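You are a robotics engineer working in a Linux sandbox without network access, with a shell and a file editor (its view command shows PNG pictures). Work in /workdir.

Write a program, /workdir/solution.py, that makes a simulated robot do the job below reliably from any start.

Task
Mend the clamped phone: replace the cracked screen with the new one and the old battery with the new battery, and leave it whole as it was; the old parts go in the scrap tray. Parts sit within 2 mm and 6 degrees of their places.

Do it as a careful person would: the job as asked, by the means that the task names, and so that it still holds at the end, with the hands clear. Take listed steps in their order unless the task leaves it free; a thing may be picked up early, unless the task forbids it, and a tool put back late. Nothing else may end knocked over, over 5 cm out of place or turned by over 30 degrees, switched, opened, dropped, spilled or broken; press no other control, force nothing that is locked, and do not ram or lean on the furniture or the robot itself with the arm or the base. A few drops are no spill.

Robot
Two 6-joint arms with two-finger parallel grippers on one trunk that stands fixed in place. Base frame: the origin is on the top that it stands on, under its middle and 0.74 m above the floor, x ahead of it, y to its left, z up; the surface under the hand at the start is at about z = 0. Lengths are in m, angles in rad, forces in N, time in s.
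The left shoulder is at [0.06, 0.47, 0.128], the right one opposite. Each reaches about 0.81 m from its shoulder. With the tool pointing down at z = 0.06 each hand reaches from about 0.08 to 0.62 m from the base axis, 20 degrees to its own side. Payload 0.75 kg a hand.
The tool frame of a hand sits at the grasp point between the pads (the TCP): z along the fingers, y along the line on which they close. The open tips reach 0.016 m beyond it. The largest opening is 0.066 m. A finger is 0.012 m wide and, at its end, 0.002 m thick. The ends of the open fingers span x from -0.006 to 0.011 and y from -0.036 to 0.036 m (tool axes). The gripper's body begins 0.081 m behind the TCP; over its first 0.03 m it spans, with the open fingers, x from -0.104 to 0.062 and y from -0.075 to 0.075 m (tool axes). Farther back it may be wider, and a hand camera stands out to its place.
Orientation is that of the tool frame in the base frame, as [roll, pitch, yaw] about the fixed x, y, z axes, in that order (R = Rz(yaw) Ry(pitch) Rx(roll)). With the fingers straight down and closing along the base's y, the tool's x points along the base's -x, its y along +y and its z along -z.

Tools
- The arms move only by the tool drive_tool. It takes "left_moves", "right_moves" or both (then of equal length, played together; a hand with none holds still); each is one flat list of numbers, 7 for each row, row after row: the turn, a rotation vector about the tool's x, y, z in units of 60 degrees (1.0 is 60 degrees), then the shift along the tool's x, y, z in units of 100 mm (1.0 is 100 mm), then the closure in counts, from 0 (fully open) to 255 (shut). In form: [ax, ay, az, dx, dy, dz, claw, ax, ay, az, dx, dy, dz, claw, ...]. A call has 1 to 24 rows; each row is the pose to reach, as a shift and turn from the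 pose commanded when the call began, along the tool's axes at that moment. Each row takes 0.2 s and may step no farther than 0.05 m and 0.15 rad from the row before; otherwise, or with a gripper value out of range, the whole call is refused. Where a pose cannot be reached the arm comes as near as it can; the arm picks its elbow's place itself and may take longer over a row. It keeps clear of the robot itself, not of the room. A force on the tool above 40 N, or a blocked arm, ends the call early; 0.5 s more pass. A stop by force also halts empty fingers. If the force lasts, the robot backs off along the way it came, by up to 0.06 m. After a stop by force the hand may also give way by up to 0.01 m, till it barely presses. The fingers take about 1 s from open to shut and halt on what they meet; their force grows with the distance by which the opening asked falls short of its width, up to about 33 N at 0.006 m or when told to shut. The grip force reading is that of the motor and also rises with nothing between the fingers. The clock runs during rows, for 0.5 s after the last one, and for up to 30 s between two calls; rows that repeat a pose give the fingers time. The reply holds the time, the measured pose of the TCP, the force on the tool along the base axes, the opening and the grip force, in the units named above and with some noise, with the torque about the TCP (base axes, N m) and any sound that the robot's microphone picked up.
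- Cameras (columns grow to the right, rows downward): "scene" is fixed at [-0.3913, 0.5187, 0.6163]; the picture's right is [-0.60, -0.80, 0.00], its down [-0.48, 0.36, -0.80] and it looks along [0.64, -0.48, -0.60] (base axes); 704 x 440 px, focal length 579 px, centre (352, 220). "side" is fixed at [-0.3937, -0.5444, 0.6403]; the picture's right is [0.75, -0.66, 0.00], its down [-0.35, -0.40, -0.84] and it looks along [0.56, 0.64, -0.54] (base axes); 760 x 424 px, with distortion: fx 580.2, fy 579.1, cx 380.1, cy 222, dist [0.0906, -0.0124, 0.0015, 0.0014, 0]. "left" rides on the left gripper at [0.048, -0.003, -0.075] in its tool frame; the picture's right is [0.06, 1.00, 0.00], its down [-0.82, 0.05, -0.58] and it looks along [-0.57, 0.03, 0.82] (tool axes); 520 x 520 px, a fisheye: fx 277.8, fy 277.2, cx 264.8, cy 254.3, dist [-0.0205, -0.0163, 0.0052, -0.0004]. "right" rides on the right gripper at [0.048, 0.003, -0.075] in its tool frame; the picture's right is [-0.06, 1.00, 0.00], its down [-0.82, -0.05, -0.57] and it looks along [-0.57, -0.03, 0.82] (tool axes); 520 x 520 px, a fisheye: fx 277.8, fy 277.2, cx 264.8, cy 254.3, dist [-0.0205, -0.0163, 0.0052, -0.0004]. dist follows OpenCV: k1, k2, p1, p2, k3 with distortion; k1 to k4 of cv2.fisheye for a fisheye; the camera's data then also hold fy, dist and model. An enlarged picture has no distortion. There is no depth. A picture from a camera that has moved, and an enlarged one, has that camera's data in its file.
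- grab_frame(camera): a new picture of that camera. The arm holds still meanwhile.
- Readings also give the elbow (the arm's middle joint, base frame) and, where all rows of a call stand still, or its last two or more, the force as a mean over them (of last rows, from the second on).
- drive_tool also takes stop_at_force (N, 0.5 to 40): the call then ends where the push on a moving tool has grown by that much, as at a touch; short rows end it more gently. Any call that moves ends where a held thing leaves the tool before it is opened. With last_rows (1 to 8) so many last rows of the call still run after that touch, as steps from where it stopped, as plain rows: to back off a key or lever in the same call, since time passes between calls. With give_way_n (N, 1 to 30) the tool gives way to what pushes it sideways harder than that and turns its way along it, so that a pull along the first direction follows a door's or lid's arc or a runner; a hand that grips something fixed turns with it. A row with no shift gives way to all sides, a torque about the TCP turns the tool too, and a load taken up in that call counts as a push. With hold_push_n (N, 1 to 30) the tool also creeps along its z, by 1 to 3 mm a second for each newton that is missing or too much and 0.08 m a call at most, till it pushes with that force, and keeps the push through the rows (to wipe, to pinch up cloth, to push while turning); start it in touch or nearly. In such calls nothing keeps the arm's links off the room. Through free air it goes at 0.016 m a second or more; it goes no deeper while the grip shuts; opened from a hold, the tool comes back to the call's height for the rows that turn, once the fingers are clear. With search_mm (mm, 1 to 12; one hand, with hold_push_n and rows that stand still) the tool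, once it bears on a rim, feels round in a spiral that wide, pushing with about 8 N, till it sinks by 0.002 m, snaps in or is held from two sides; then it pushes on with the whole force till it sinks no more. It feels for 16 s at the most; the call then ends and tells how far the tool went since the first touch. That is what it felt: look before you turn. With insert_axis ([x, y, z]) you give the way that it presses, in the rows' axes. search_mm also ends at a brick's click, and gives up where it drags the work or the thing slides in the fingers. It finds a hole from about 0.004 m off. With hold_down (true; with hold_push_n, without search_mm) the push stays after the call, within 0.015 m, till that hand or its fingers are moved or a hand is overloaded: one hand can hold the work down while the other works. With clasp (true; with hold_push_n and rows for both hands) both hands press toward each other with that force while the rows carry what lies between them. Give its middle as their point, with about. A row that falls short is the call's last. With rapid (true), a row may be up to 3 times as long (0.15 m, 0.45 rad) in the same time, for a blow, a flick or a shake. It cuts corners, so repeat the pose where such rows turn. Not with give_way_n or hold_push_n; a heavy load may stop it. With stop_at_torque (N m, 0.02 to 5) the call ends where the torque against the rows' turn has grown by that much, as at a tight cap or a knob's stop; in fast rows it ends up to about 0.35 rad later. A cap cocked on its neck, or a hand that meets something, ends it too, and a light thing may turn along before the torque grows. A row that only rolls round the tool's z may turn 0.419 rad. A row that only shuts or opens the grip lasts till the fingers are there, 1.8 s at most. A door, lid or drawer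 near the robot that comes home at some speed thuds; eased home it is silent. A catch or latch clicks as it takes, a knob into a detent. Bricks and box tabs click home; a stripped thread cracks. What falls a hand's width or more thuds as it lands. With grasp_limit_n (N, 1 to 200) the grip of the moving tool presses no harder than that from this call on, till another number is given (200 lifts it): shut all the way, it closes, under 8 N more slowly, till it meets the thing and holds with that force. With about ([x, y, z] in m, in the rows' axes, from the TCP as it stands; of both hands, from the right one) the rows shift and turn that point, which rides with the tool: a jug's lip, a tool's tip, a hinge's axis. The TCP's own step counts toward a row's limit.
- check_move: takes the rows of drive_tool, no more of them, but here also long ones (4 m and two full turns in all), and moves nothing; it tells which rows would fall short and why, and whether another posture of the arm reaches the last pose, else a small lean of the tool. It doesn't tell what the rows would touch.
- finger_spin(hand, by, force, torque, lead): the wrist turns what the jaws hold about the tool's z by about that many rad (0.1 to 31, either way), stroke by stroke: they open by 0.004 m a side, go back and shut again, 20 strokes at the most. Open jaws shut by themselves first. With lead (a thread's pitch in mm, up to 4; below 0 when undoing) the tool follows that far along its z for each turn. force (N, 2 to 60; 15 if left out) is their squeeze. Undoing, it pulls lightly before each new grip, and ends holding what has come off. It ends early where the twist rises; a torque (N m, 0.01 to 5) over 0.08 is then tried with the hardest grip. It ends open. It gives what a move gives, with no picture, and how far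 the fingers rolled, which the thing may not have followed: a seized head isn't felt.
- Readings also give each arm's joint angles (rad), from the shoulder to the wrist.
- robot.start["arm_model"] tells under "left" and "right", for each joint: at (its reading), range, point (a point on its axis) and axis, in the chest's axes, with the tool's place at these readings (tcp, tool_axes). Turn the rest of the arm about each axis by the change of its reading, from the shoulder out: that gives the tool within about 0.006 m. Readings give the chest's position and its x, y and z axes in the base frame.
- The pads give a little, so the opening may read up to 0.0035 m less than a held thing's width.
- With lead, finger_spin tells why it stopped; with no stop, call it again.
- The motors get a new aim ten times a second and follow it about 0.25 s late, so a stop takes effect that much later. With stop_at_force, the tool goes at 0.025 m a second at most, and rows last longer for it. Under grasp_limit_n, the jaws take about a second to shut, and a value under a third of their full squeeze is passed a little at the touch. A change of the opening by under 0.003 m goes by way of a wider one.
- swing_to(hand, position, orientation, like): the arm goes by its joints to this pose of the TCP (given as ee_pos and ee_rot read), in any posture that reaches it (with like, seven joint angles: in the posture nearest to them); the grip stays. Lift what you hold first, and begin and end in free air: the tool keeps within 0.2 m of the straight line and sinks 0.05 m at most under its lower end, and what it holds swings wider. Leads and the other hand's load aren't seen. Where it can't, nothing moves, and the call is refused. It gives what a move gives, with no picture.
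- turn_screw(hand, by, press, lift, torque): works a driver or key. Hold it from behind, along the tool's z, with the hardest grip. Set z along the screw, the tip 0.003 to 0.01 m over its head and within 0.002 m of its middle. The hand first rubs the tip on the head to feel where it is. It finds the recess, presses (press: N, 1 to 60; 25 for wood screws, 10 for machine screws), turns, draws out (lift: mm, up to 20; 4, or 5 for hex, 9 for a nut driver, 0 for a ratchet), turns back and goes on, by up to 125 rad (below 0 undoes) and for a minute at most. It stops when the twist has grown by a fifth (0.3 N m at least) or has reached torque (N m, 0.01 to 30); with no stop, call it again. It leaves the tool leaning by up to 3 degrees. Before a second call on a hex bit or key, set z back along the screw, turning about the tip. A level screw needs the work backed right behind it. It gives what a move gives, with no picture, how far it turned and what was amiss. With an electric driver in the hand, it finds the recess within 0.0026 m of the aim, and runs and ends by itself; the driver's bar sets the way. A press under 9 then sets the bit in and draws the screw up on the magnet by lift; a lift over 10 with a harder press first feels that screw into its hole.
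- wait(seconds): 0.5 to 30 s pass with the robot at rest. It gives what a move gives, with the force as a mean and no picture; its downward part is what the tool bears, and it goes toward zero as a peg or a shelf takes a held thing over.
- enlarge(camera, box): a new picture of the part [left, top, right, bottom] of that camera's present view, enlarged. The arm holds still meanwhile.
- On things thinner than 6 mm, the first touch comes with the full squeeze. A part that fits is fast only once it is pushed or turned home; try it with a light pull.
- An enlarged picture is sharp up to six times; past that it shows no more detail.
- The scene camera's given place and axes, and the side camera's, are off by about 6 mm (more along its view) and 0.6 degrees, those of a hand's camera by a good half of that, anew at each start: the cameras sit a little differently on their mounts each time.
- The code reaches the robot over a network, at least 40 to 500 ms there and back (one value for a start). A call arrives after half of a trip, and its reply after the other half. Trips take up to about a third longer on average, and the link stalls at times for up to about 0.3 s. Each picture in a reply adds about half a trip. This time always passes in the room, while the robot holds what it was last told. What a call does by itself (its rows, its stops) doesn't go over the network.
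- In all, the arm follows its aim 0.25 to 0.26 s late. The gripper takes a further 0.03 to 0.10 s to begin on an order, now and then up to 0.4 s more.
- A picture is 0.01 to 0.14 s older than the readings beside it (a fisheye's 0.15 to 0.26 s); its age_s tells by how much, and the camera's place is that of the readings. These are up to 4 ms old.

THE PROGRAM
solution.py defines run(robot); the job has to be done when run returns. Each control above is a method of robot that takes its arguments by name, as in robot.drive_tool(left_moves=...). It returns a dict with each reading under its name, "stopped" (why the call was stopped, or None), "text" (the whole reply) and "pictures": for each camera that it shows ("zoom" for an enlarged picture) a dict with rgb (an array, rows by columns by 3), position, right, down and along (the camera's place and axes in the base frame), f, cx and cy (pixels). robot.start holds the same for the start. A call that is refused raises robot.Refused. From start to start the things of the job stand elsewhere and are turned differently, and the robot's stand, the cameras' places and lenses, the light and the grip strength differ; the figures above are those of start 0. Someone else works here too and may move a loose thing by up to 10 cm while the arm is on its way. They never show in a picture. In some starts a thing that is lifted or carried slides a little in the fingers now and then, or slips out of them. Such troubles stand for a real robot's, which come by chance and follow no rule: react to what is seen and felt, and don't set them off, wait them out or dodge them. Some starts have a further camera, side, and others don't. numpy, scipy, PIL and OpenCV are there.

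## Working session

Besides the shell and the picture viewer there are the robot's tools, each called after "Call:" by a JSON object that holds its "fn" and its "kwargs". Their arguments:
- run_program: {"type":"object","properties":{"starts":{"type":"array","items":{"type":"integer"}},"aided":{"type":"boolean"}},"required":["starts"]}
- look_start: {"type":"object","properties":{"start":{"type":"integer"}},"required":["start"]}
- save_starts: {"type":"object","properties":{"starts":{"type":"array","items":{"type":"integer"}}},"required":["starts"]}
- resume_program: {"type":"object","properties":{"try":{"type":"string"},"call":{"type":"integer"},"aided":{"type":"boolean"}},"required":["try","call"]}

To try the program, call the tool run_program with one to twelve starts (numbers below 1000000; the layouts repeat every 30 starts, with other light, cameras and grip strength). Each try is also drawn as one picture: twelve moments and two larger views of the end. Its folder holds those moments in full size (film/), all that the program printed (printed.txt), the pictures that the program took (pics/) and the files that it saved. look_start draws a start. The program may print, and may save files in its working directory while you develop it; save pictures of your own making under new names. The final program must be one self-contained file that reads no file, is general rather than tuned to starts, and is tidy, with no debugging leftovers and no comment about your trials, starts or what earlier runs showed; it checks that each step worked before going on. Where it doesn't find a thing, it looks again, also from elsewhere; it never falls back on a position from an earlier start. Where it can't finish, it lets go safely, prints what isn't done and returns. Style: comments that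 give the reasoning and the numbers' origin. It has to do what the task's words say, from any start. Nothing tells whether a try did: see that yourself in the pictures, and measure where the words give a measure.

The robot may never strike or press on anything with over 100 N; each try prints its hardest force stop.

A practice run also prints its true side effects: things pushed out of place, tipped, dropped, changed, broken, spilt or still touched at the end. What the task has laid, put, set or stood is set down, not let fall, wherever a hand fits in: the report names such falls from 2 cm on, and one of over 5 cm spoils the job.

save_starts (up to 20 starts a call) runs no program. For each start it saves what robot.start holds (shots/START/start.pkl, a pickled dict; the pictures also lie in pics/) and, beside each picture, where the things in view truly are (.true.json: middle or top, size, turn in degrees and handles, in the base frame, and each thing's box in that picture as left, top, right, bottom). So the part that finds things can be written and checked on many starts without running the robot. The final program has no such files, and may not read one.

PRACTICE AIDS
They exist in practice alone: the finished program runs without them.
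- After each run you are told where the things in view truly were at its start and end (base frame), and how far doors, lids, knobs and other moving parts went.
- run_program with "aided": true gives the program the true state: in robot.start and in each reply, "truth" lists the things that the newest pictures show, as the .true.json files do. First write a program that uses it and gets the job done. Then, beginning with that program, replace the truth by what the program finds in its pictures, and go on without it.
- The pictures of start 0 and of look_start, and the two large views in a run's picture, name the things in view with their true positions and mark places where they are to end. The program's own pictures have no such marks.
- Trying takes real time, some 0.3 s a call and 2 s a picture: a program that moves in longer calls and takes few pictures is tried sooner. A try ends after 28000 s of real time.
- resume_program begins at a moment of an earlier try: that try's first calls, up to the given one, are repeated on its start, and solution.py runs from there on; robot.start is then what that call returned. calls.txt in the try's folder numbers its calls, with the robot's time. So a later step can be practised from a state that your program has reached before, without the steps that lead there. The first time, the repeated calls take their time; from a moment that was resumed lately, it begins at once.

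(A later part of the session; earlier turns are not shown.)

```bash
cd /workdir; wc -l src/*; cat src/1_geometry.py src/2_shapes.py
```

```text
  124 src/1_geometry.py
  352 src/2_shapes.py
  285 src/3_vision.py
  279 src/4_hand.py
  564 src/5_job.py
 1604 total
"""Mend the clamped phone.

The cracked screen goes to the scrap tray, the coil plate and the connector bracket are parked on the
bench, and the old battery goes to the tray. Then the new battery, the bracket, the coil plate and the
new screen go in, in the leaflet's order; the last three are pressed till they click.

The arms' readings are off by millimetres and degrees, but they are true over short moves. So each
hand steers by its own camera: it sees the fingers, the part and the clamp in the same picture, and
only the last small step is made on the readings.

Lengths are in mm and angles in rad, except where they go to or come from the robot.
Poses are 4 x 4 matrices.
"""
from copy import copy
from itertools import cycle, islice, product, takewhile

import cv2
import numpy as np
from scipy.optimize import linprog
from scipy.spatial.transform import Rotation

UP = np.array([0.0, 0.0, 1.0])


class Trouble(Exception):
    """A step did not work; the text says what was seen or felt."""


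def score_of(find):
    return find[1]


def cost_of(option):
    return option[0]


# ---------------------------------------------------------------------------------------- geometry

def turn(vector):
    return Rotation.from_rotvec(vector).as_matrix()


def turn_vector(rotation):
    return Rotation.from_matrix(rotation).as_rotvec()


def rotation_from(axes):
    """The exact rotation nearest to three rounded axes."""
    return Rotation.from_matrix(np.transpose(axes)).as_matrix()


def pose_of(place=(0, 0, 0), rotation=np.eye(3)):
    pose = np.eye(4)
    pose[:3, :3], pose[:3, 3] = rotation, place
    return pose


def inverse(pose):
    return pose_of(-pose[:3, :3].T @ pose[:3, 3], pose[:3, :3].T)


def carry(pose, points):
    """Points given in the pose's frame, in the frame that the pose itself is given in."""
    return np.asarray(points, float) @ pose[:3, :3].T + pose[:3, 3]


def nudged(pose, change):
    """The pose after a shift (first three) and a turn (last three) in its own axes."""
    return pose @ pose_of(change[:3], turn(change[3:]))


def raised(pose, height):
    return pose_of(height * UP) @ pose


def at_height(pose, height):
    return raised(pose, height - pose[2, 3])


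def offset(pose, reference):
    """Shift and turn from the reference to the pose, in the reference's axes."""
    between = inverse(reference) @ pose
    return np.r_[between[:3, 3], turn_vector(between[:3, :3])]


def heading(pose):
    return np.arctan2(pose[1, 0], pose[0, 0])


def tilt(pose):
    return np.arccos(min(1.0, abs(pose[2, 2])))


def half_turned(pose):
    return pose @ np.diag([-1.0, -1.0, 1.0, 1.0])


def facing(pose, reference):
    """The pose or its half turn, whichever faces more like the reference."""
    return pose if pose[:3, 0] @ reference[:3, 0] >= 0 else half_turned(pose)


def apart(pose, other):
    """The distance over the bench."""
    return np.linalg.norm((pose - other)[:2, 3])


def level(pose):
    return pose_of(pose[:3, 3], turn(heading(pose) * UP))


def pointing_down(yaw):
    """The tool's axes with the fingers straight down and the camera's side toward this yaw."""
    return turn(yaw * UP) @ np.diag([1.0, -1.0, -1.0])


def grid(half, cell):
    """Points of the xy plane, a cell apart, out to half in x and y; the rows go along y."""
    x, y = (np.arange(-round(h / cell), round(h / cell) + 1) * cell for h in half)
    return np.stack(np.meshgrid(x, y, [0.0]), axis=-1)[:, :, 0]


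def unit(vectors):
    return vectors / (np.linalg.norm(vectors, axis=-1, keepdims=True) + 1e-12)


# ------------------------------------------------------------------------------------------ shapes
# A thing is known by its edges. An edge's tone is the way the colour (red, green, blue) changes from
# the shape to its surround; only the sign is relied on, since light and colour cast differ. A fourth
# figure tells how much a change of any other kind counts.

DARK = np.array([1, 1, 1, 0]) / 3
LIGHT = -DARK
ORANGE = np.array([-0.7, 0, 0.7, 0])
BLUE = -ORANGE
GREEN = np.array([0.5, -1, 0.5, 0])
RED = np.array([-0.4, 0.9, 0, 0])  # weighted so that a shadow within the red counts for nothing
SHINY = np.array([0, 0, 0, 0.6])  # bare metal is darker or lighter than its surround by what it mirrors
GREY = DARK + SHINY / 2  # darker than the bench, but lighter than the black battery


class Slab:
    """An upright box with rounded corners; without a tone it only hides what is behind it.

    sides names the edges that show well: x and y the low ones, X and Y the high ones. With solid,
    a wall that faces the camera has the top's colour, so the edge that is seen is its foot.
    A telling slab sets its thing apart from others of the same outline.
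    """

    def __init__(self, x, y, z, tone=None, corner=0.0, sides="xXyY", gap=2.5, solid=False,
                 bevel=0.0, telling=False):
        self.low, self.high = np.transpose([x, y, z]).astype(float)
        self.tone, self.solid, self.bevel, self.telling = tone, solid, bevel, telling
        points, normals = [], []
        margin = max(corner, 0.8)
        for side in sides:
            axis, end = "xy".index(side.lower()), int(side.isupper())
            first, last = (y, x)[axis][0] + margin, (y, x)[axis][1] - margin
            if last - first > 0.2:
                for along in np.linspace(first, last, max(4, round((last - first) / gap))):
                    points.append((x[end], along) if axis == 0 else (along, y[end]))
                    normals.append(np.eye(2)[axis] * (2 * end - 1))
        if corner > 1:
            count = 4 * max(2, round(corner * np.pi / 2 / gap))
            for angle in (np.arange(count) + 0.5) * 2 * np.pi / count:
                out = np.array([np.cos(angle), np.sin(angle)])
                points.append(np.where(out > 0, self.high[:2] - corner, self.low[:2] + corner) + corner * out)
                normals.append(out)
        self.points = np.c_[points, np.full(len(points), self.high[2])]
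        self.normals = np.c_[normals, np.zeros(len(points))]

    def outline(self, eye):
        """Points on the outline as seen from the eye, and the outline's direction at each."""
        points = self.points - self.bevel * (self.normals + UP)
        if self.solid:
            facing = np.sum((eye - points) * self.normals, axis=1) > 0
            points[facing, 2] = self.low[2] + self.bevel
        along = np.cross(UP, self.normals)
        return points + self.bevel * unit(np.cross(along, eye - points)), along

    def spans(self, points):
        """Which points are right above or below the box, or in it."""
        return np.all((self.low[:2] < points[:, :2]) & (points[:, :2] < self.high[:2]), axis=1)

    def depths(self, eye, points, margin):
        """How far behind each point its line of sight meets the box, grown sideways by the margin."""
        rays = points - eye + 1e-9
        grown = np.array([margin, margin, 0])
        one, other = (self.low - grown - eye) / rays, (self.high + grown - eye) / rays
        enter, leave = np.minimum(one, other).max(axis=1), np.maximum(one, other).min(axis=1)
        return np.where(enter < leave, (enter - 1) * np.linalg.norm(rays, axis=1), np.inf)

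    def hides(self, eye, points):
        return self.depths(eye, points, 0.6) < -0.7

    def crowds(self, eye, points, margin):
        """Which points are seen so close to the box's outline that the two edges blur into one."""
        return np.isfinite(self.depths(eye, points, margin)) & np.isinf(self.depths(eye, points, -margin))


class Stroke:
    """A straight edge; as the camera sees it, its shape lies to the left of the way it runs."""

    telling = False

    def __init__(self, start, end, shares):
        self.tone = DARK
        self.points = start + shares[:, None] * (end - start)
        self.along = np.tile(unit(end - start), (len(shares), 1))

    def outline(self, eye):
        return self.points, self.along

    def hides(self, eye, points):
        return np.zeros(len(points), bool)


def disk(x, radius, tone, gap):
    return Slab((x - radius, x + radius), (-radius, radius), (0, 0), tone, radius, gap=gap, telling=True)


class Thing:
    """A rigid thing: its shapes, half of its width and length, and where it is believed to be.

    top is the usual height of its frame above the bench when it lies about, and solids are the slabs
    that it is made of. A lost thing has to be searched for; its pose only tells where it was last.
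    """

    def __init__(self, name, shapes, half=(0, 0), top=0.0, symmetric=False, solids=None):
        self.name, self.shapes, self.half, self.top, self.symmetric = name, shapes, np.array(half), top, symmetric
        self.solids = solids or shapes
        self.pose, self.lost, self.fixed = None, True, False

    def corners(self, margin=0.0):
        """Where the corners of the top are, moved outward by the margin."""
        return carry(self.pose, [(x, y, 0) for x in (-1, 1) for y in (-1, 1)] * np.r_[self.half + margin, 0])

    def starts(self, view, guess, others):
        """The poses to fit from, for an outline that was found as if it lay level."""
        return [guess]

    def may_be_at(self, view, pose, others):
        """Whether a pose that fits the edges makes sense otherwise too."""
        return True


class Grasp:
    """A way to take a part: the tip frame in the part's frame, level with its top, and the width between the pads.

    A square grasp closes across the part's width with the fingers normal to it, as it takes to lay the
    part in. Other grasps only serve to move it; they may meet one side higher than the other, by rise.
    """

    def __init__(self, pose, width, square, rise=0.0):
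        self.pose, self.width, self.square, self.rise = pose, width, square, rise
        self.opening = min(FULL_OPENING, width + 6)  # the phone's rim leaves no room for more

    def is_like(self, other):
        return apart(self.pose, other.pose) < 10 and abs(self.width - other.width) < 3


class Part(Thing):
    """A flat part. Its first shape is its body, and its frame is at the middle of that body's top.

    seat is that frame's place in the clamp's frame, and hover how far above it the part is clear of
    its guides. bite is how far the fingertips reach down its sides: as far as they can without catching
    what is under it, since a shallow grip squeezes the part out. leeway is how far from its middle it
    may be held and still be laid in.
    An old part has the outline of its new twin. They differ by a badge, a patch of colour on the new
    one: its tone, half of its width and length, and the places along y where it may be. At least a
    fifth of the part's face is darker than shade (1 is white), whatever it mirrors.
    """

    def __init__(self, name, shapes, thickness, bite, seat, hover, leeway=0, clicks=True, symmetric=False,
                 badge=None, new=False, shade=1.0):
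        super().__init__(name, shapes, shapes[0].high[:2], thickness + 4, symmetric, shapes[:1])
        self.thickness, self.bite, self.seat, self.hover, self.clicks = thickness, bite, pose_of(seat), hover, clicks
        self.leeway, self.badge, self.new, self.shade = leeway, badge, new, shade
        self.underside = grid(self.half - 2, 1.5).reshape(-1, 3) - thickness * UP
        self.failed = []  # the grasps that have not worked where it now lies

    def square_grasps(self):
        return [Grasp(pose_of((0, along, 0), pointing_down(yaw)), 2 * self.half[0], True)
                for along in range(-self.leeway, self.leeway + 1, 6) for yaw in (np.pi / 2, -np.pi / 2)]

    def upright_grasps(self):
        """Grasps with the fingers straight down: across the part's width and, if that is short, its length.

        Across a slope of over 20 degrees the closing fingers would turn the part on its back.
        """
        grasps = []
        for axis in (0, 1):
            across, run, normal = self.pose[:3, axis], self.pose[:3, 1 - axis], self.pose[:3, 2]
            if 2 * self.half[axis] > FULL_OPENING - 5 or abs(across[2]) > np.sin(np.radians(20)):
                continue
            closing = unit(np.cross(UP, run))
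            width = 2 * self.half[axis] * abs(across @ closing) + self.thickness * abs(normal @ closing)
            rise = 2 * self.half[axis] * abs(across[2])
            middle = self.pose[:3, 3] - self.thickness / 2 * (normal @ closing) * closing - rise / 2 * UP
            for share, way in product(np.linspace(-1, 1, 9), (1, -1)):
                place = middle + share * (self.half[1 - axis] - 6) * run
                tip = pose_of(place, pointing_down(np.arctan2(way * run[1], way * run[0])))
                grasps.append(Grasp(inverse(self.pose) @ tip, width, False, rise + 6 * abs(run[2])))
        return grasps

    def grasps(self):
        return self.square_grasps() + ([] if self.fixed else self.upright_grasps())

    def free_depth(self, grasp, others):
        """How far the open fingers can get down the part's sides before they meet something else."""
        if self.fixed:
            return self.bite
        under_fingers, under_part = (points[:, 2] - ground(others, points) for points in (
            carry(self.pose @ grasp.pose, finger_points(grasp.opening)), carry(self.pose, self.underside)))
        # Where a good share of the part seems sunk into its ground, its height is seen too low by that much.
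        return min(self.bite, under_fingers.min() - min(0, np.percentile(under_part, 20)))

    def way_out(self, others):
        """The least shift over the bench that lets the part rise freely; it may lie tucked under the phone."""
        points = carry(self.pose, grid(self.half + 2, 1.5).reshape(-1, 3))
        for reach, angle in product(range(0, 24, 3), np.arange(8) * np.pi / 4):
            shift = turn(angle * UP) @ (reach, 0, 0)
            if self.fixed or np.all(ground(others, points + shift) < points[:, 2] + 5):
                return shift
        return np.zeros(3)

    def best_shove(self, others):
        """The shortest push along the part after which it can be gripped: the shut tips' first pose, and the shift."""
        moved = copy(self)
        for reach, way in product((15, 30, 45, 60), (1, -1)):
            shift = way * reach * unit(self.pose[:3, 1] * (1, 1, 0))
            rear = carry(self.pose, (0, way * min((way * shape.points[:, 1]).min() for shape in self.shapes), 0))
            start = at_height(pose_of(rear - 8 * unit(shift), pointing_down(heading(self.pose))), 0)
            swept = np.vstack([carry(start, finger_points(0)) + share * shift for share in np.linspace(0, 1, 7)])
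            floor = (ground(others, swept) - swept[:, 2]).max()
            moved.pose = pose_of(shift) @ self.pose
            if floor < rear[2] - 2.5 and any(moved.free_depth(grasp, others) > FIRM_DEPTH for grasp in moved.grasps()):
                return raised(start, floor), shift
        return None, None

    def resting(self, pose, others):
        """The pose that the part settles to from this place and heading: the lowest over what is under it."""
        flat = at_height(level(pose), 0)
        plane = np.c_[np.ones(len(self.underside)), self.underside[:, :2]]
        heights = ground(others, carry(flat, self.underside))
        middle, by_x, by_y = linprog([1, 0, 0], -plane, -heights, bounds=(None, None)).x
        return flat @ pose_of(middle * UP, turn(np.arctan([by_y, -by_x, 0]))) @ pose_of(self.thickness * UP)

    def starts(self, view, guess, others):
        eye, pose = view.pose[:3, 3], guess
        for _ in range(2):  # at another height the same outline is elsewhere on the line of sight
            pose = self.resting(pose, others)
            pose[:3, 3] = eye + (guess[:3, 3] - eye) * (pose[2, 3] - eye[2]) / (guess[2, 3] - eye[2])
        return [guess, pose] if tilt(pose) > 0.05 else [guess]

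    def may_be_at(self, view, pose, others):
        points = carry(pose, self.underside)
        heights = ground(others, points)
        if np.mean((heights > 0) & (heights > points[:, 2] + 7)) > 0.03:  # it would be inside something
            return False
        if np.percentile(view.plan(pose, self.half - 2, 2)[0].mean(axis=2), 20) > self.shade:
            return False
        if self.badge is None:
            return True
        tone, half, places = self.badge
        tint = max(np.median(view.plan(pose @ pose_of((0, y, 0)), half, 1)[0] @ -tone[:3]) for y in places)
        return (tint > 0.07) == self.new  # half of a badge's tint in poor light


def ground(things, points):
    """How high the things stand at each point's place; the bench is at 0."""
    heights = np.zeros(len(points))
    for thing in things:
        local = carry(inverse(thing.pose), points)
        for solid in thing.solids:
            heights = np.maximum(heights, solid.spans(local) * (points[:, 2] - local[:, 2] + solid.high[2]))
    return heights


# The things' measures were taken from enlarged pictures, fitted over many views to about 0.1 mm.
# In every frame x runs across the phone, y toward its circuit board and z up.

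def clamp():
    """The clamp with the closed phone in it; the frame is on the bench under the phone's middle."""
    solids = [
        Slab((-39.9, 39.9), (-98, 98), (0, 6), DARK, gap=4, solid=True, bevel=1),  # foot plate
        Slab((-19.85, 19.85), (67.2, 78.8), (6, 22.7), ORANGE, 0.5, "xXY", 1.5, bevel=0.6, telling=True),  # jaws
        Slab((-19.85, 19.85), (-78.8, -67.2), (6, 22.7), ORANGE, 0.5, "xXy", 1.5, bevel=0.6, telling=True),
        Slab((-8, 8), (-95, -84), (6, 23)),  # the clamp's knob
        Slab((-30, 30), (-66, 66), (6, 21)),  # the body and its rim
        Slab((28.5, 30), (-66, 66), (21, 23)), Slab((-30, -28.5), (-66, 66), (21, 23)),
        Slab((-30, 30), (64.5, 66), (21, 26)), Slab((-30, 30), (-66, -64.5), (21, 26)),
    ]
    lid = Slab((-29.8, 29.8), (-66, 66), (21, 29.2))  # the screen, which can hide the foot plate's far edge
    return Thing("clamp", solids + [lid], (40, 98), symmetric=True, solids=solids)


def inside_shapes():
    """What is fixed inside the phone."""
    return [
        Slab((23.05, 26.4), (-49, 27), (21.1, 21.1), ORANGE, sides="xX", gap=3),  # flat cable
        Slab((-26.4, 26.4), (28, 64), (21.1, 22.7), DARK, sides="y", solid=True),  # circuit board
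        Slab((-23.8, -8.1), (47.1, 60.8), (22.7, 24.2), LIGHT, gap=1.5),  # its shield
        Slab((-26.5, 26.5), (-64, -50.8), (21.1, 23.6), DARK, sides="Y", solid=True),  # speaker box
        Slab((-4.3, 4.3), (-64, -55.2), (24.8, 24.8), LIGHT, sides="xXY", gap=1),  # charging port
    ]


def screen(name, new):
    """The new screen has a green sticker at the end that goes over the circuit board."""
    shapes = [Slab((-29.8, 29.8), (-66, 66), (-5.5, 0), DARK, 6.7, gap=3, solid=True, bevel=0.3)]
    if new:
        shapes.append(Slab((-8, 8), (53, 62), (0, 0), GREEN, gap=1.5, telling=True))
    return Part(name, shapes, thickness=5.2, bite=4.2, seat=(0, 0, 29.2), hover=5.5, leeway=54,
                symmetric=not new, badge=(GREEN, (6, 3), (-57.5, 57.5)), new=new, shade=0.15)


def battery(name, new):
    """The new battery is blue and the old one black; the tab goes toward the circuit board."""
    cell = Slab((-17, 17), (-36, 36), (-4, 0), BLUE if new else DARK, 2.3, gap=2, bevel=0.2)
    tab = Slab((-4.45, 4.45), (36, 48.9), (-0.8, -0.3), ORANGE, sides="xXY", gap=1.2, telling=True)
    return Part(name, [cell, tab], thickness=4, bite=4, seat=(0, -11, 25), hover=3.3, leeway=0 if new else 24,
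                clicks=False, badge=(BLUE, (14, 32), (0,)), new=new)


def coil():
    plate = Slab((-21.3, 21.3), (-27, 27), (-4, 0), GREY, 0.8, gap=2)
    winding = [disk(0, 17.85, ORANGE, 2.5), disk(0, 6.45, BLUE, 2)]
    return Part("coil plate", [plate, *winding], thickness=4, bite=4, seat=(0, -11, 26.9), hover=2, symmetric=True)


def bracket():
    plate = Slab((-14.8, 14.8), (-6.85, 6.85), (-4, 0), SHINY, gap=1.5)
    holes = [disk(x, 1.25, DARK, 0.6) for x in (-11, 11)]
    return Part("bracket", [plate, *holes], thickness=4, bite=4, seat=(0, 35, 26.7), hover=2, symmetric=True)


def tray():
    """The frame is at the middle of the rim, which is 20 mm above the floor."""
    walls = [Slab(x, y, (-24, 0)) for x, y in (((-75, -70), (-90, 90)), ((70, 75), (-90, 90)),
                                               ((-75, 75), (-90, -85)), ((-75, 75), (85, 90)))]
    return Thing("scrap tray", [Slab((-75, 75), (-90, 90), (-20, 0), RED, 12, gap=5)], (75, 90), 24, True,
                 [Slab((-70, 70), (-85, 85), (-24, -20)), *walls])


# The tip frame has the tool's axes and lies midway between the ends of the fingertips.
TCP_TO_TIP = pose_of((4.3, 0, 16))
FULL_OPENING = 66.0
FIRM_DEPTH = 2.8  # tips that reach less far down a part's sides may squeeze it out
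# A finger's outline as the hand's camera sees it, in the tip frame with y from the pad's face:
# the near root, the two corners of the tip and the far root.
FINGER = np.array([(12.91, 20.66, -42), (5.18, -0.07, 0.04), (-5.1, -0.26, -0.43), (-21.59, 4.44, -45)])
# The ends of the gripper's rail, its camera and its rear mount, from the robot's description.
GRIPPER_BODY = np.array([(x, y * side, -97) for x, y in ((58, 12), (35, 75), (-28, 75), (-108, 22))
                         for side in (1, -1)])


def finger_points(opening):
    """Points all round the open fingers, with 1 mm to spare; from its 2 x 10 mm end a finger widens as FINGER does."""
    return np.array([(x, side * (opening / 2 + y), -h) for h in np.arange(0, 27, 1.5) for side in (1, -1)
                     for x in (6.2 + 0.18 * h, 0, -6.1 - 0.37 * h) for y in (-1, 1, 3 + 0.45 * h)])


def finger_corners(opening, side):
    return (FINGER + (0, opening / 2, 0)) * (1, side, 1)


def fingers(opening):
    strokes = []
    for side in (1, -1):
        corners = finger_corners(opening, side)
        for k, (first, last, count) in enumerate(((0, 0.93, 14), (0.2, 0.8, 8), (0.04, 1, 16))):
            shares = np.linspace(first, last, count)
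            start, end = corners[k], corners[k + 1]
            strokes.append(Stroke(start, end, shares) if side > 0 else Stroke(end, start, 1 - shares))
    return Thing("fingers", strokes)
```

```bash
cd /workdir; cat src/4_hand.py
```

```text
# -------------------------------------------------------------------------------------------- arms
# The joints are waist, shoulder, elbow, forearm, wrist and roll. Each is a spring toward its command:
# it sags under the arm's weight, and stops short by its friction on whichever side it comes from.
# The figures were measured by moving each joint to and fro with the tool pointing down.

TURNING = [0, 1, 3, 4, 5, 6]  # their places among the seven readings
STIFFNESS = np.array([43, 265, 227, 10.4, 37, 10.4])  # N m / rad
SAG = np.array([[0, 4.3, -9, 0.7, -0.9, 0.4], [0, -52, 0, 0, 0, 0]]) / 1000  # rad, and rad per m of reach
FRICTION = np.array([[4.0, -3.6, 6.4, 2.0, 1.4, 4.0], [0, 33, 0, 0, 0, 0]]) / 1000
LEAST_STEP = np.array([0.8, 0.5, 0.7, 2.0, 1.0, 3.0]) / 1000  # about 0.3 mm at the tips; finer ones only scatter
STILL = np.zeros(6, int)
EASY_REACH = 565  # pointing down at the bench, the arm is stretched straight at 590 mm from its shoulder
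OUTWARD = pointing_down(np.pi)  # the camera looks away from the robot


class Chain:
    """An arm's links, from the robot's own model of them, ending in the tip frame."""

    def __init__(self, start, side):
        model = {key: np.array(value, float) for key, value in start["arm_model"][side].items()}
        chest = pose_of(1000 * np.array(start["chest position"]), rotation_from(start["chest axes"]))
        self.zero, self.limits = model["at"][TURNING], model["range"][TURNING]
        self.points = carry(chest, 1000 * model["point"][TURNING])
        self.axes = unit(model["axis"][TURNING] @ chest[:3, :3].T)
        self.tip = chest @ pose_of(1000 * model["tcp"], rotation_from(model["tool_axes"])) @ TCP_TO_TIP

    def forward(self, joints):
        """The tip's pose, and its shift and turn per rad of each joint."""
        pose, axes, points = np.eye(4), [], []
        for axis, point, rotation in zip(self.axes, self.points, turn(self.axes * (joints - self.zero)[:, None])):
            axes.append(pose[:3, :3] @ axis)
            points.append(carry(pose, point))
            pose = pose @ pose_of(point - rotation @ point, rotation)
        pose = pose @ self.tip
        return pose, np.vstack([np.cross(axes, pose[:3, 3] - points).T, np.transpose(axes)])

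    def toward(self, pose, joints, cutoff):
        """The joints' step to the pose, without moves that are under cutoff times as effective as the best."""
        now, slopes = self.forward(joints)
        miss = np.r_[(pose - now)[:3, 3], turn_vector(pose[:3, :3] @ now[:3, :3].T)]
        lever = np.repeat([1, 300], 3)  # a turn counts by how far it moves the forearm's other end
        return np.linalg.lstsq(slopes * lever[:, None], miss * lever, rcond=cutoff)[0]

    def backward(self, pose, joints):
        """The joint angles, near the given ones, that put the tip at the pose."""
        joints = np.r_[joints[:2], max(joints[2], 0.4), joints[3:]]  # straight at 0.2, the elbow could bend either way
        for _ in range(40):
            step = self.toward(pose, joints, 0)
            if abs(step).max() < 1e-6:
                return joints + step
            joints = joints + step * min(1, 0.3 / abs(step).max())
        raise Trouble("a place is out of the arm's reach")


class Ear:
    """Listens to the phone's catches, which snap as they take and pop as they let go."""

    snapped = False

    def hear(self, reply):
        heard = str(reply.get("heard", ""))
        self.snapped = (self.snapped or "snap" in heard or "click" in heard) and "pop" not in heard


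class Hand:
    """An arm with its gripper and camera. Poses are those of the tip frame, as they truly are."""

    def __init__(self, robot, side, ear):
        self.robot, self.side, self.ear = robot, side, ear
        self.chain = Chain(robot.start, side)
        self.errors = np.zeros(6)  # the true joint angles minus those read
        self.shortfall = np.zeros((3, 6))  # what each joint needs beyond FRICTION, by its way (0, 1, -1)
        self.claw = 0
        # What the fingers hold, by which grasp, its pose in the tip frame, and where the tip was when they took it.
        self.part, self.grasp, self.hold, self.taken_at = None, None, None, None
        self.corrected_at, self.astray = None, False
        self.read(robot.start)
        self.command = self.joints
        self.mount = inverse(self.tip) @ camera_pose(robot.start["pictures"][side])

    def read(self, reply):
        tcp = pose_of(1000 * np.array(reply[self.side + "_ee_pos"]),
                      Rotation.from_euler("xyz", reply[self.side + "_ee_rot"]).as_matrix())
        # The tool's pose is given more finely than the joint angles, so it refines them as far as it depends on them.
        joints = np.array(reply[self.side + "_joint angles"])[TURNING]
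        self.joints = joints + self.chain.toward(tcp @ TCP_TO_TIP, joints, 0.03)
        self.opening = 1000 * reply[self.side + "_opening"]
        self.ear.hear(reply)
        return reply

    def check_hold(self):
        if self.part and self.opening < self.grasp.width - 6:
            part, self.part = self.part, None
            part.pose, part.lost = self.tip @ self.hold, True
            raise Trouble(f"the {part.name} has left the fingers")

    @property
    def tip(self):
        return self.chain.forward(self.joints + self.errors)[0]

    def reach(self, places):
        """How far over the bench the places are from the shoulder."""
        return np.linalg.norm(np.asarray(places)[..., :2] - self.chain.points[0, :2], axis=-1)

    def room(self, pose):
        """How far the gripper at this pose stays from the robot's mast (33 mm in radius) and the arm's turret (60)."""
        body = carry(pose, GRIPPER_BODY)[:, :2]
        return min(np.linalg.norm(body, axis=1).min() - 33, self.reach(body).min() - 60)

    def viewpoint(self, place, aside=0.0):
        """The pose for a look from this place: within easy reach, clear of the robot, swung aside by the waist."""
        shoulder = self.chain.points[0] * (1, 1, 0)
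        reach = min(self.reach(place), EASY_REACH - 0.3 * place[2])
        out = turn(aside / reach * UP) @ unit((place - shoulder) * (1, 1, 0))
        poses = [pose_of(shoulder + reach * out + (ahead, 0, place[2]), OUTWARD) for ahead in range(200, -1, -10)]
        return list(takewhile(lambda pose: self.room(pose) > 40, poses))[-1]

    def joints_for(self, pose):
        """The readings that the arm will give at this pose."""
        joints = self.chain.backward(pose, self.joints + self.errors) - self.errors
        joints[5] = (joints[5] + np.pi) % (2 * np.pi) - np.pi
        if np.any(joints < self.chain.limits[:, 0] + 0.02) or np.any(joints > self.chain.limits[:, 1] - 0.02):
            raise Trouble("a place is beyond the range of the arm's joints")
        return joints

    def command_for(self, joints, way):
        """The command that brings each joint to rest at its angle when it moves the given way."""
        reach = np.array([1, abs(self.chain.forward(joints)[1][2, 1]) / 1000])
        return joints + reach @ SAG + way * (reach @ FRICTION) + self.shortfall[way, range(6)]

    def tcp_at(self, joints):
        return self.chain.forward(joints)[0] @ inverse(TCP_TO_TIP)

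    def swing(self, command):
        """Give the joints this command outright."""
        tcp = self.tcp_at(command)
        self.read(self.robot.swing_to(
            hand=self.side, position=(tcp[:3, 3] / 1000).tolist(), like=np.insert(command, 2, 0).tolist(),
            orientation=Rotation.from_matrix(tcp[:3, :3]).as_euler("xyz").tolist()))
        self.command = command

    def drive(self, commands, stride=45):
        """Go through these commands in rows of at most stride mm and 0.13 rad."""
        rows = [self.command]
        for command in commands:
            change = offset(self.tcp_at(command), self.tcp_at(rows[-1]))
            count = int(max(np.linalg.norm(change[:3]) / stride, np.linalg.norm(change[3:]) / 0.13)) + 1
            rows.extend(np.linspace(rows[-1], command, count + 1)[1:])
        for first in range(1, len(rows), 24):
            moves = []
            for row in rows[first:first + 24]:
                change = offset(self.tcp_at(row), self.tcp_at(rows[first - 1]))
                moves += [*(change[3:] * 3 / np.pi).tolist(), *(change[:3] / 100).tolist(), self.claw]
            reply = self.read(self.robot.drive_tool(**{self.side + "_moves": moves}))
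            self.command = rows[first:first + 24][-1]
            if reply["stopped"]:
                self.relax()  # meanwhile the fingers close if they are empty
            self.check_hold()
            if reply["stopped"]:
                raise Trouble(reply["stopped"])

    def arrive(self, commands, joints):
        """Drive, give the joints time to follow, and then slacken their springs, or they would creep on."""
        self.drive(commands + 3 * commands[-1:] + [self.command_for(joints, STILL)])

    def relax(self):
        """Stay here without pushing on anything."""
        self.swing(self.command_for(self.joints, STILL))

    def step(self, goal):
        """A short move to the goal. Gives the way each joint went and by how much it fell short."""
        wanted = self.joints_for(goal)
        way = way_of(wanted - self.joints)
        self.arrive([self.command_for(np.where(way, wanted, self.joints), way)], wanted)
        return way, wanted - self.joints

    def is_at(self, goal, half, tolerance):
        """Whether a rectangle around the tip is within tolerance of the goal: across, along and up."""
        along, across, up, roll, pitch, yaw = abs(offset(self.tip, goal))
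        misses = across + yaw * half[1], along + yaw * half[0], up + roll * half[0] + pitch * half[1]
        return np.all(np.array(misses) <= tolerance)

    def settle(self, goal, half, tolerance):
        """Step through free air till the goal is met; a step lands within about 0.5 mm."""
        for _ in range(10):
            if self.is_at(goal, half, tolerance):
                return
            way, short = self.step(goal)
            self.shortfall[way, range(6)] += 0.15 * abs(way) * np.clip(short, -0.006, 0.006)
            self.shortfall = np.clip(self.shortfall, -0.005, 0.005)  # any more is an obstacle, not friction

    def touch_down(self, goal, half, tolerance):
        """Step to a goal where something may be met; the arm is so soft that 1 mm too deep is 1 N."""
        for _ in range(3):
            self.step(goal)
            if self.is_at(goal, half, tolerance):
                return

    def yaw_to(self, goal):
        """The turn about the vertical to the goal, the way round that the waist and roll joints allow."""
        return self.chain.forward(self.joints)[1][5, [0, 5]] @ (self.joints_for(goal) - self.joints)[[0, 5]]

    def glide(self, goal, stride=22):
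        """Move along a straight line, stride mm a row."""
        start, yaw = self.tip, self.yaw_to(goal)
        lean = turn_vector(turn(-yaw * UP) @ goal[:3, :3] @ start[:3, :3].T)
        shift = (goal - start)[:3, 3]
        count = int(max(np.linalg.norm(shift) / stride, (abs(yaw) + np.linalg.norm(lean)) / 0.1)) + 1
        joints, commands = self.joints, []
        for share in np.arange(1, count + 1) / count:
            pose = pose_of(start[:3, 3] + share * shift, turn(share * yaw * UP) @ turn(share * lean) @ start[:3, :3])
            before, joints = joints, self.chain.backward(pose, joints + self.errors) - self.errors
            commands.append(self.command_for(joints, way_of(count * (joints - before))))
        self.arrive(commands, joints)

    def push(self, force):
        """Bear straight down with this force (N).

        A command straight below the tool would also push sideways, as the joints differ in stiffness;
        so each joint's spring is wound up by just the torque that the force needs of it.
        """
        torque = -force * self.chain.forward(self.joints)[1][2] / 1000
        way = np.sign(torque).astype(int) * (0, 1, 1, 0, 0, 0)
        self.drive(3 * [self.command_for(self.joints, way) + torque / STIFFNESS], stride=4)

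    def open_to(self, width):
        self.claw = int(round(255 * max(0, 1 - width / FULL_OPENING)))
        self.drive([self.command] * 2)

    def snap(self):
        """A picture from the arm at rest; it is older than the readings, and at times the joints creep on."""
        for _ in range(5):
            before = self.tip
            self.read(self.robot.wait(seconds=0.5))
            self.check_hold()
            if np.linalg.norm((self.tip - before)[:3, 3]) < 0.2:
                break
        return self.robot.grab_frame(camera=self.side)["pictures"][self.side]

    def look(self, focus=None):
        """A whole view and, where that shows more, an enlarged one of the points in focus."""
        whole = self.snap()
        views = [View(whole, self.tip @ self.mount)]
        if focus is not None:
            pixels = views[0].project(focus)
            box = np.clip(np.r_[pixels.min(axis=0), pixels.max(axis=0)], 0, len(whole["rgb"]) - 1).astype(int)
            if 30 < min(box[2:] - box[:2]) and max(box[2:] - box[:2]) < 330:
                zoom = self.robot.enlarge(camera=self.side, box=box.tolist())["pictures"]["zoom"]
                views.append(View(zoom, views[0].pose @ inverse(camera_pose(whole)) @ camera_pose(zoom)))
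        for view in views:
            view.blank_fingers(self.tip, self.opening)
        return views

    def find_fingers(self):
        """Find how the camera sits to the open fingers, which is off by a few mm from what is given."""
        view, shape = View(self.snap(), self.tip @ self.mount), fingers(FULL_OPENING)
        starts = [slide(view, shape, self.tip @ pose_of(depth * UP), 10) for depth in (-5, 0, 5)]
        poses = [fit([view], shape, start, start, (4, 0.005), (12, 8, 6, 4, 3, 2)) for start in starts]
        scores = [agreement([view], shape, pose) for pose in poses]
        if max(scores) > 0.88:
            self.mount = inverse(poses[np.argmax(scores)]) @ view.pose
        return max(scores) > 0.88

    def correct(self, change, views):
        """Take in that the hand, with its views, is truly at change times its believed pose."""
        self.errors = self.chain.backward(change @ self.tip, self.joints + self.errors) - self.joints
        self.corrected_at, self.astray = self.joints, False
        for view in views:
            view.pose = change @ view.pose

    def has_bearings(self):
        """Whether the arm stands about as it did when last corrected, so that its errors are still the same."""
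        return self.corrected_at is not None and abs(self.joints - self.corrected_at).max() < 0.2


def way_of(change):
    return np.where(abs(change) > LEAST_STEP, np.sign(change), 0).astype(int)
```

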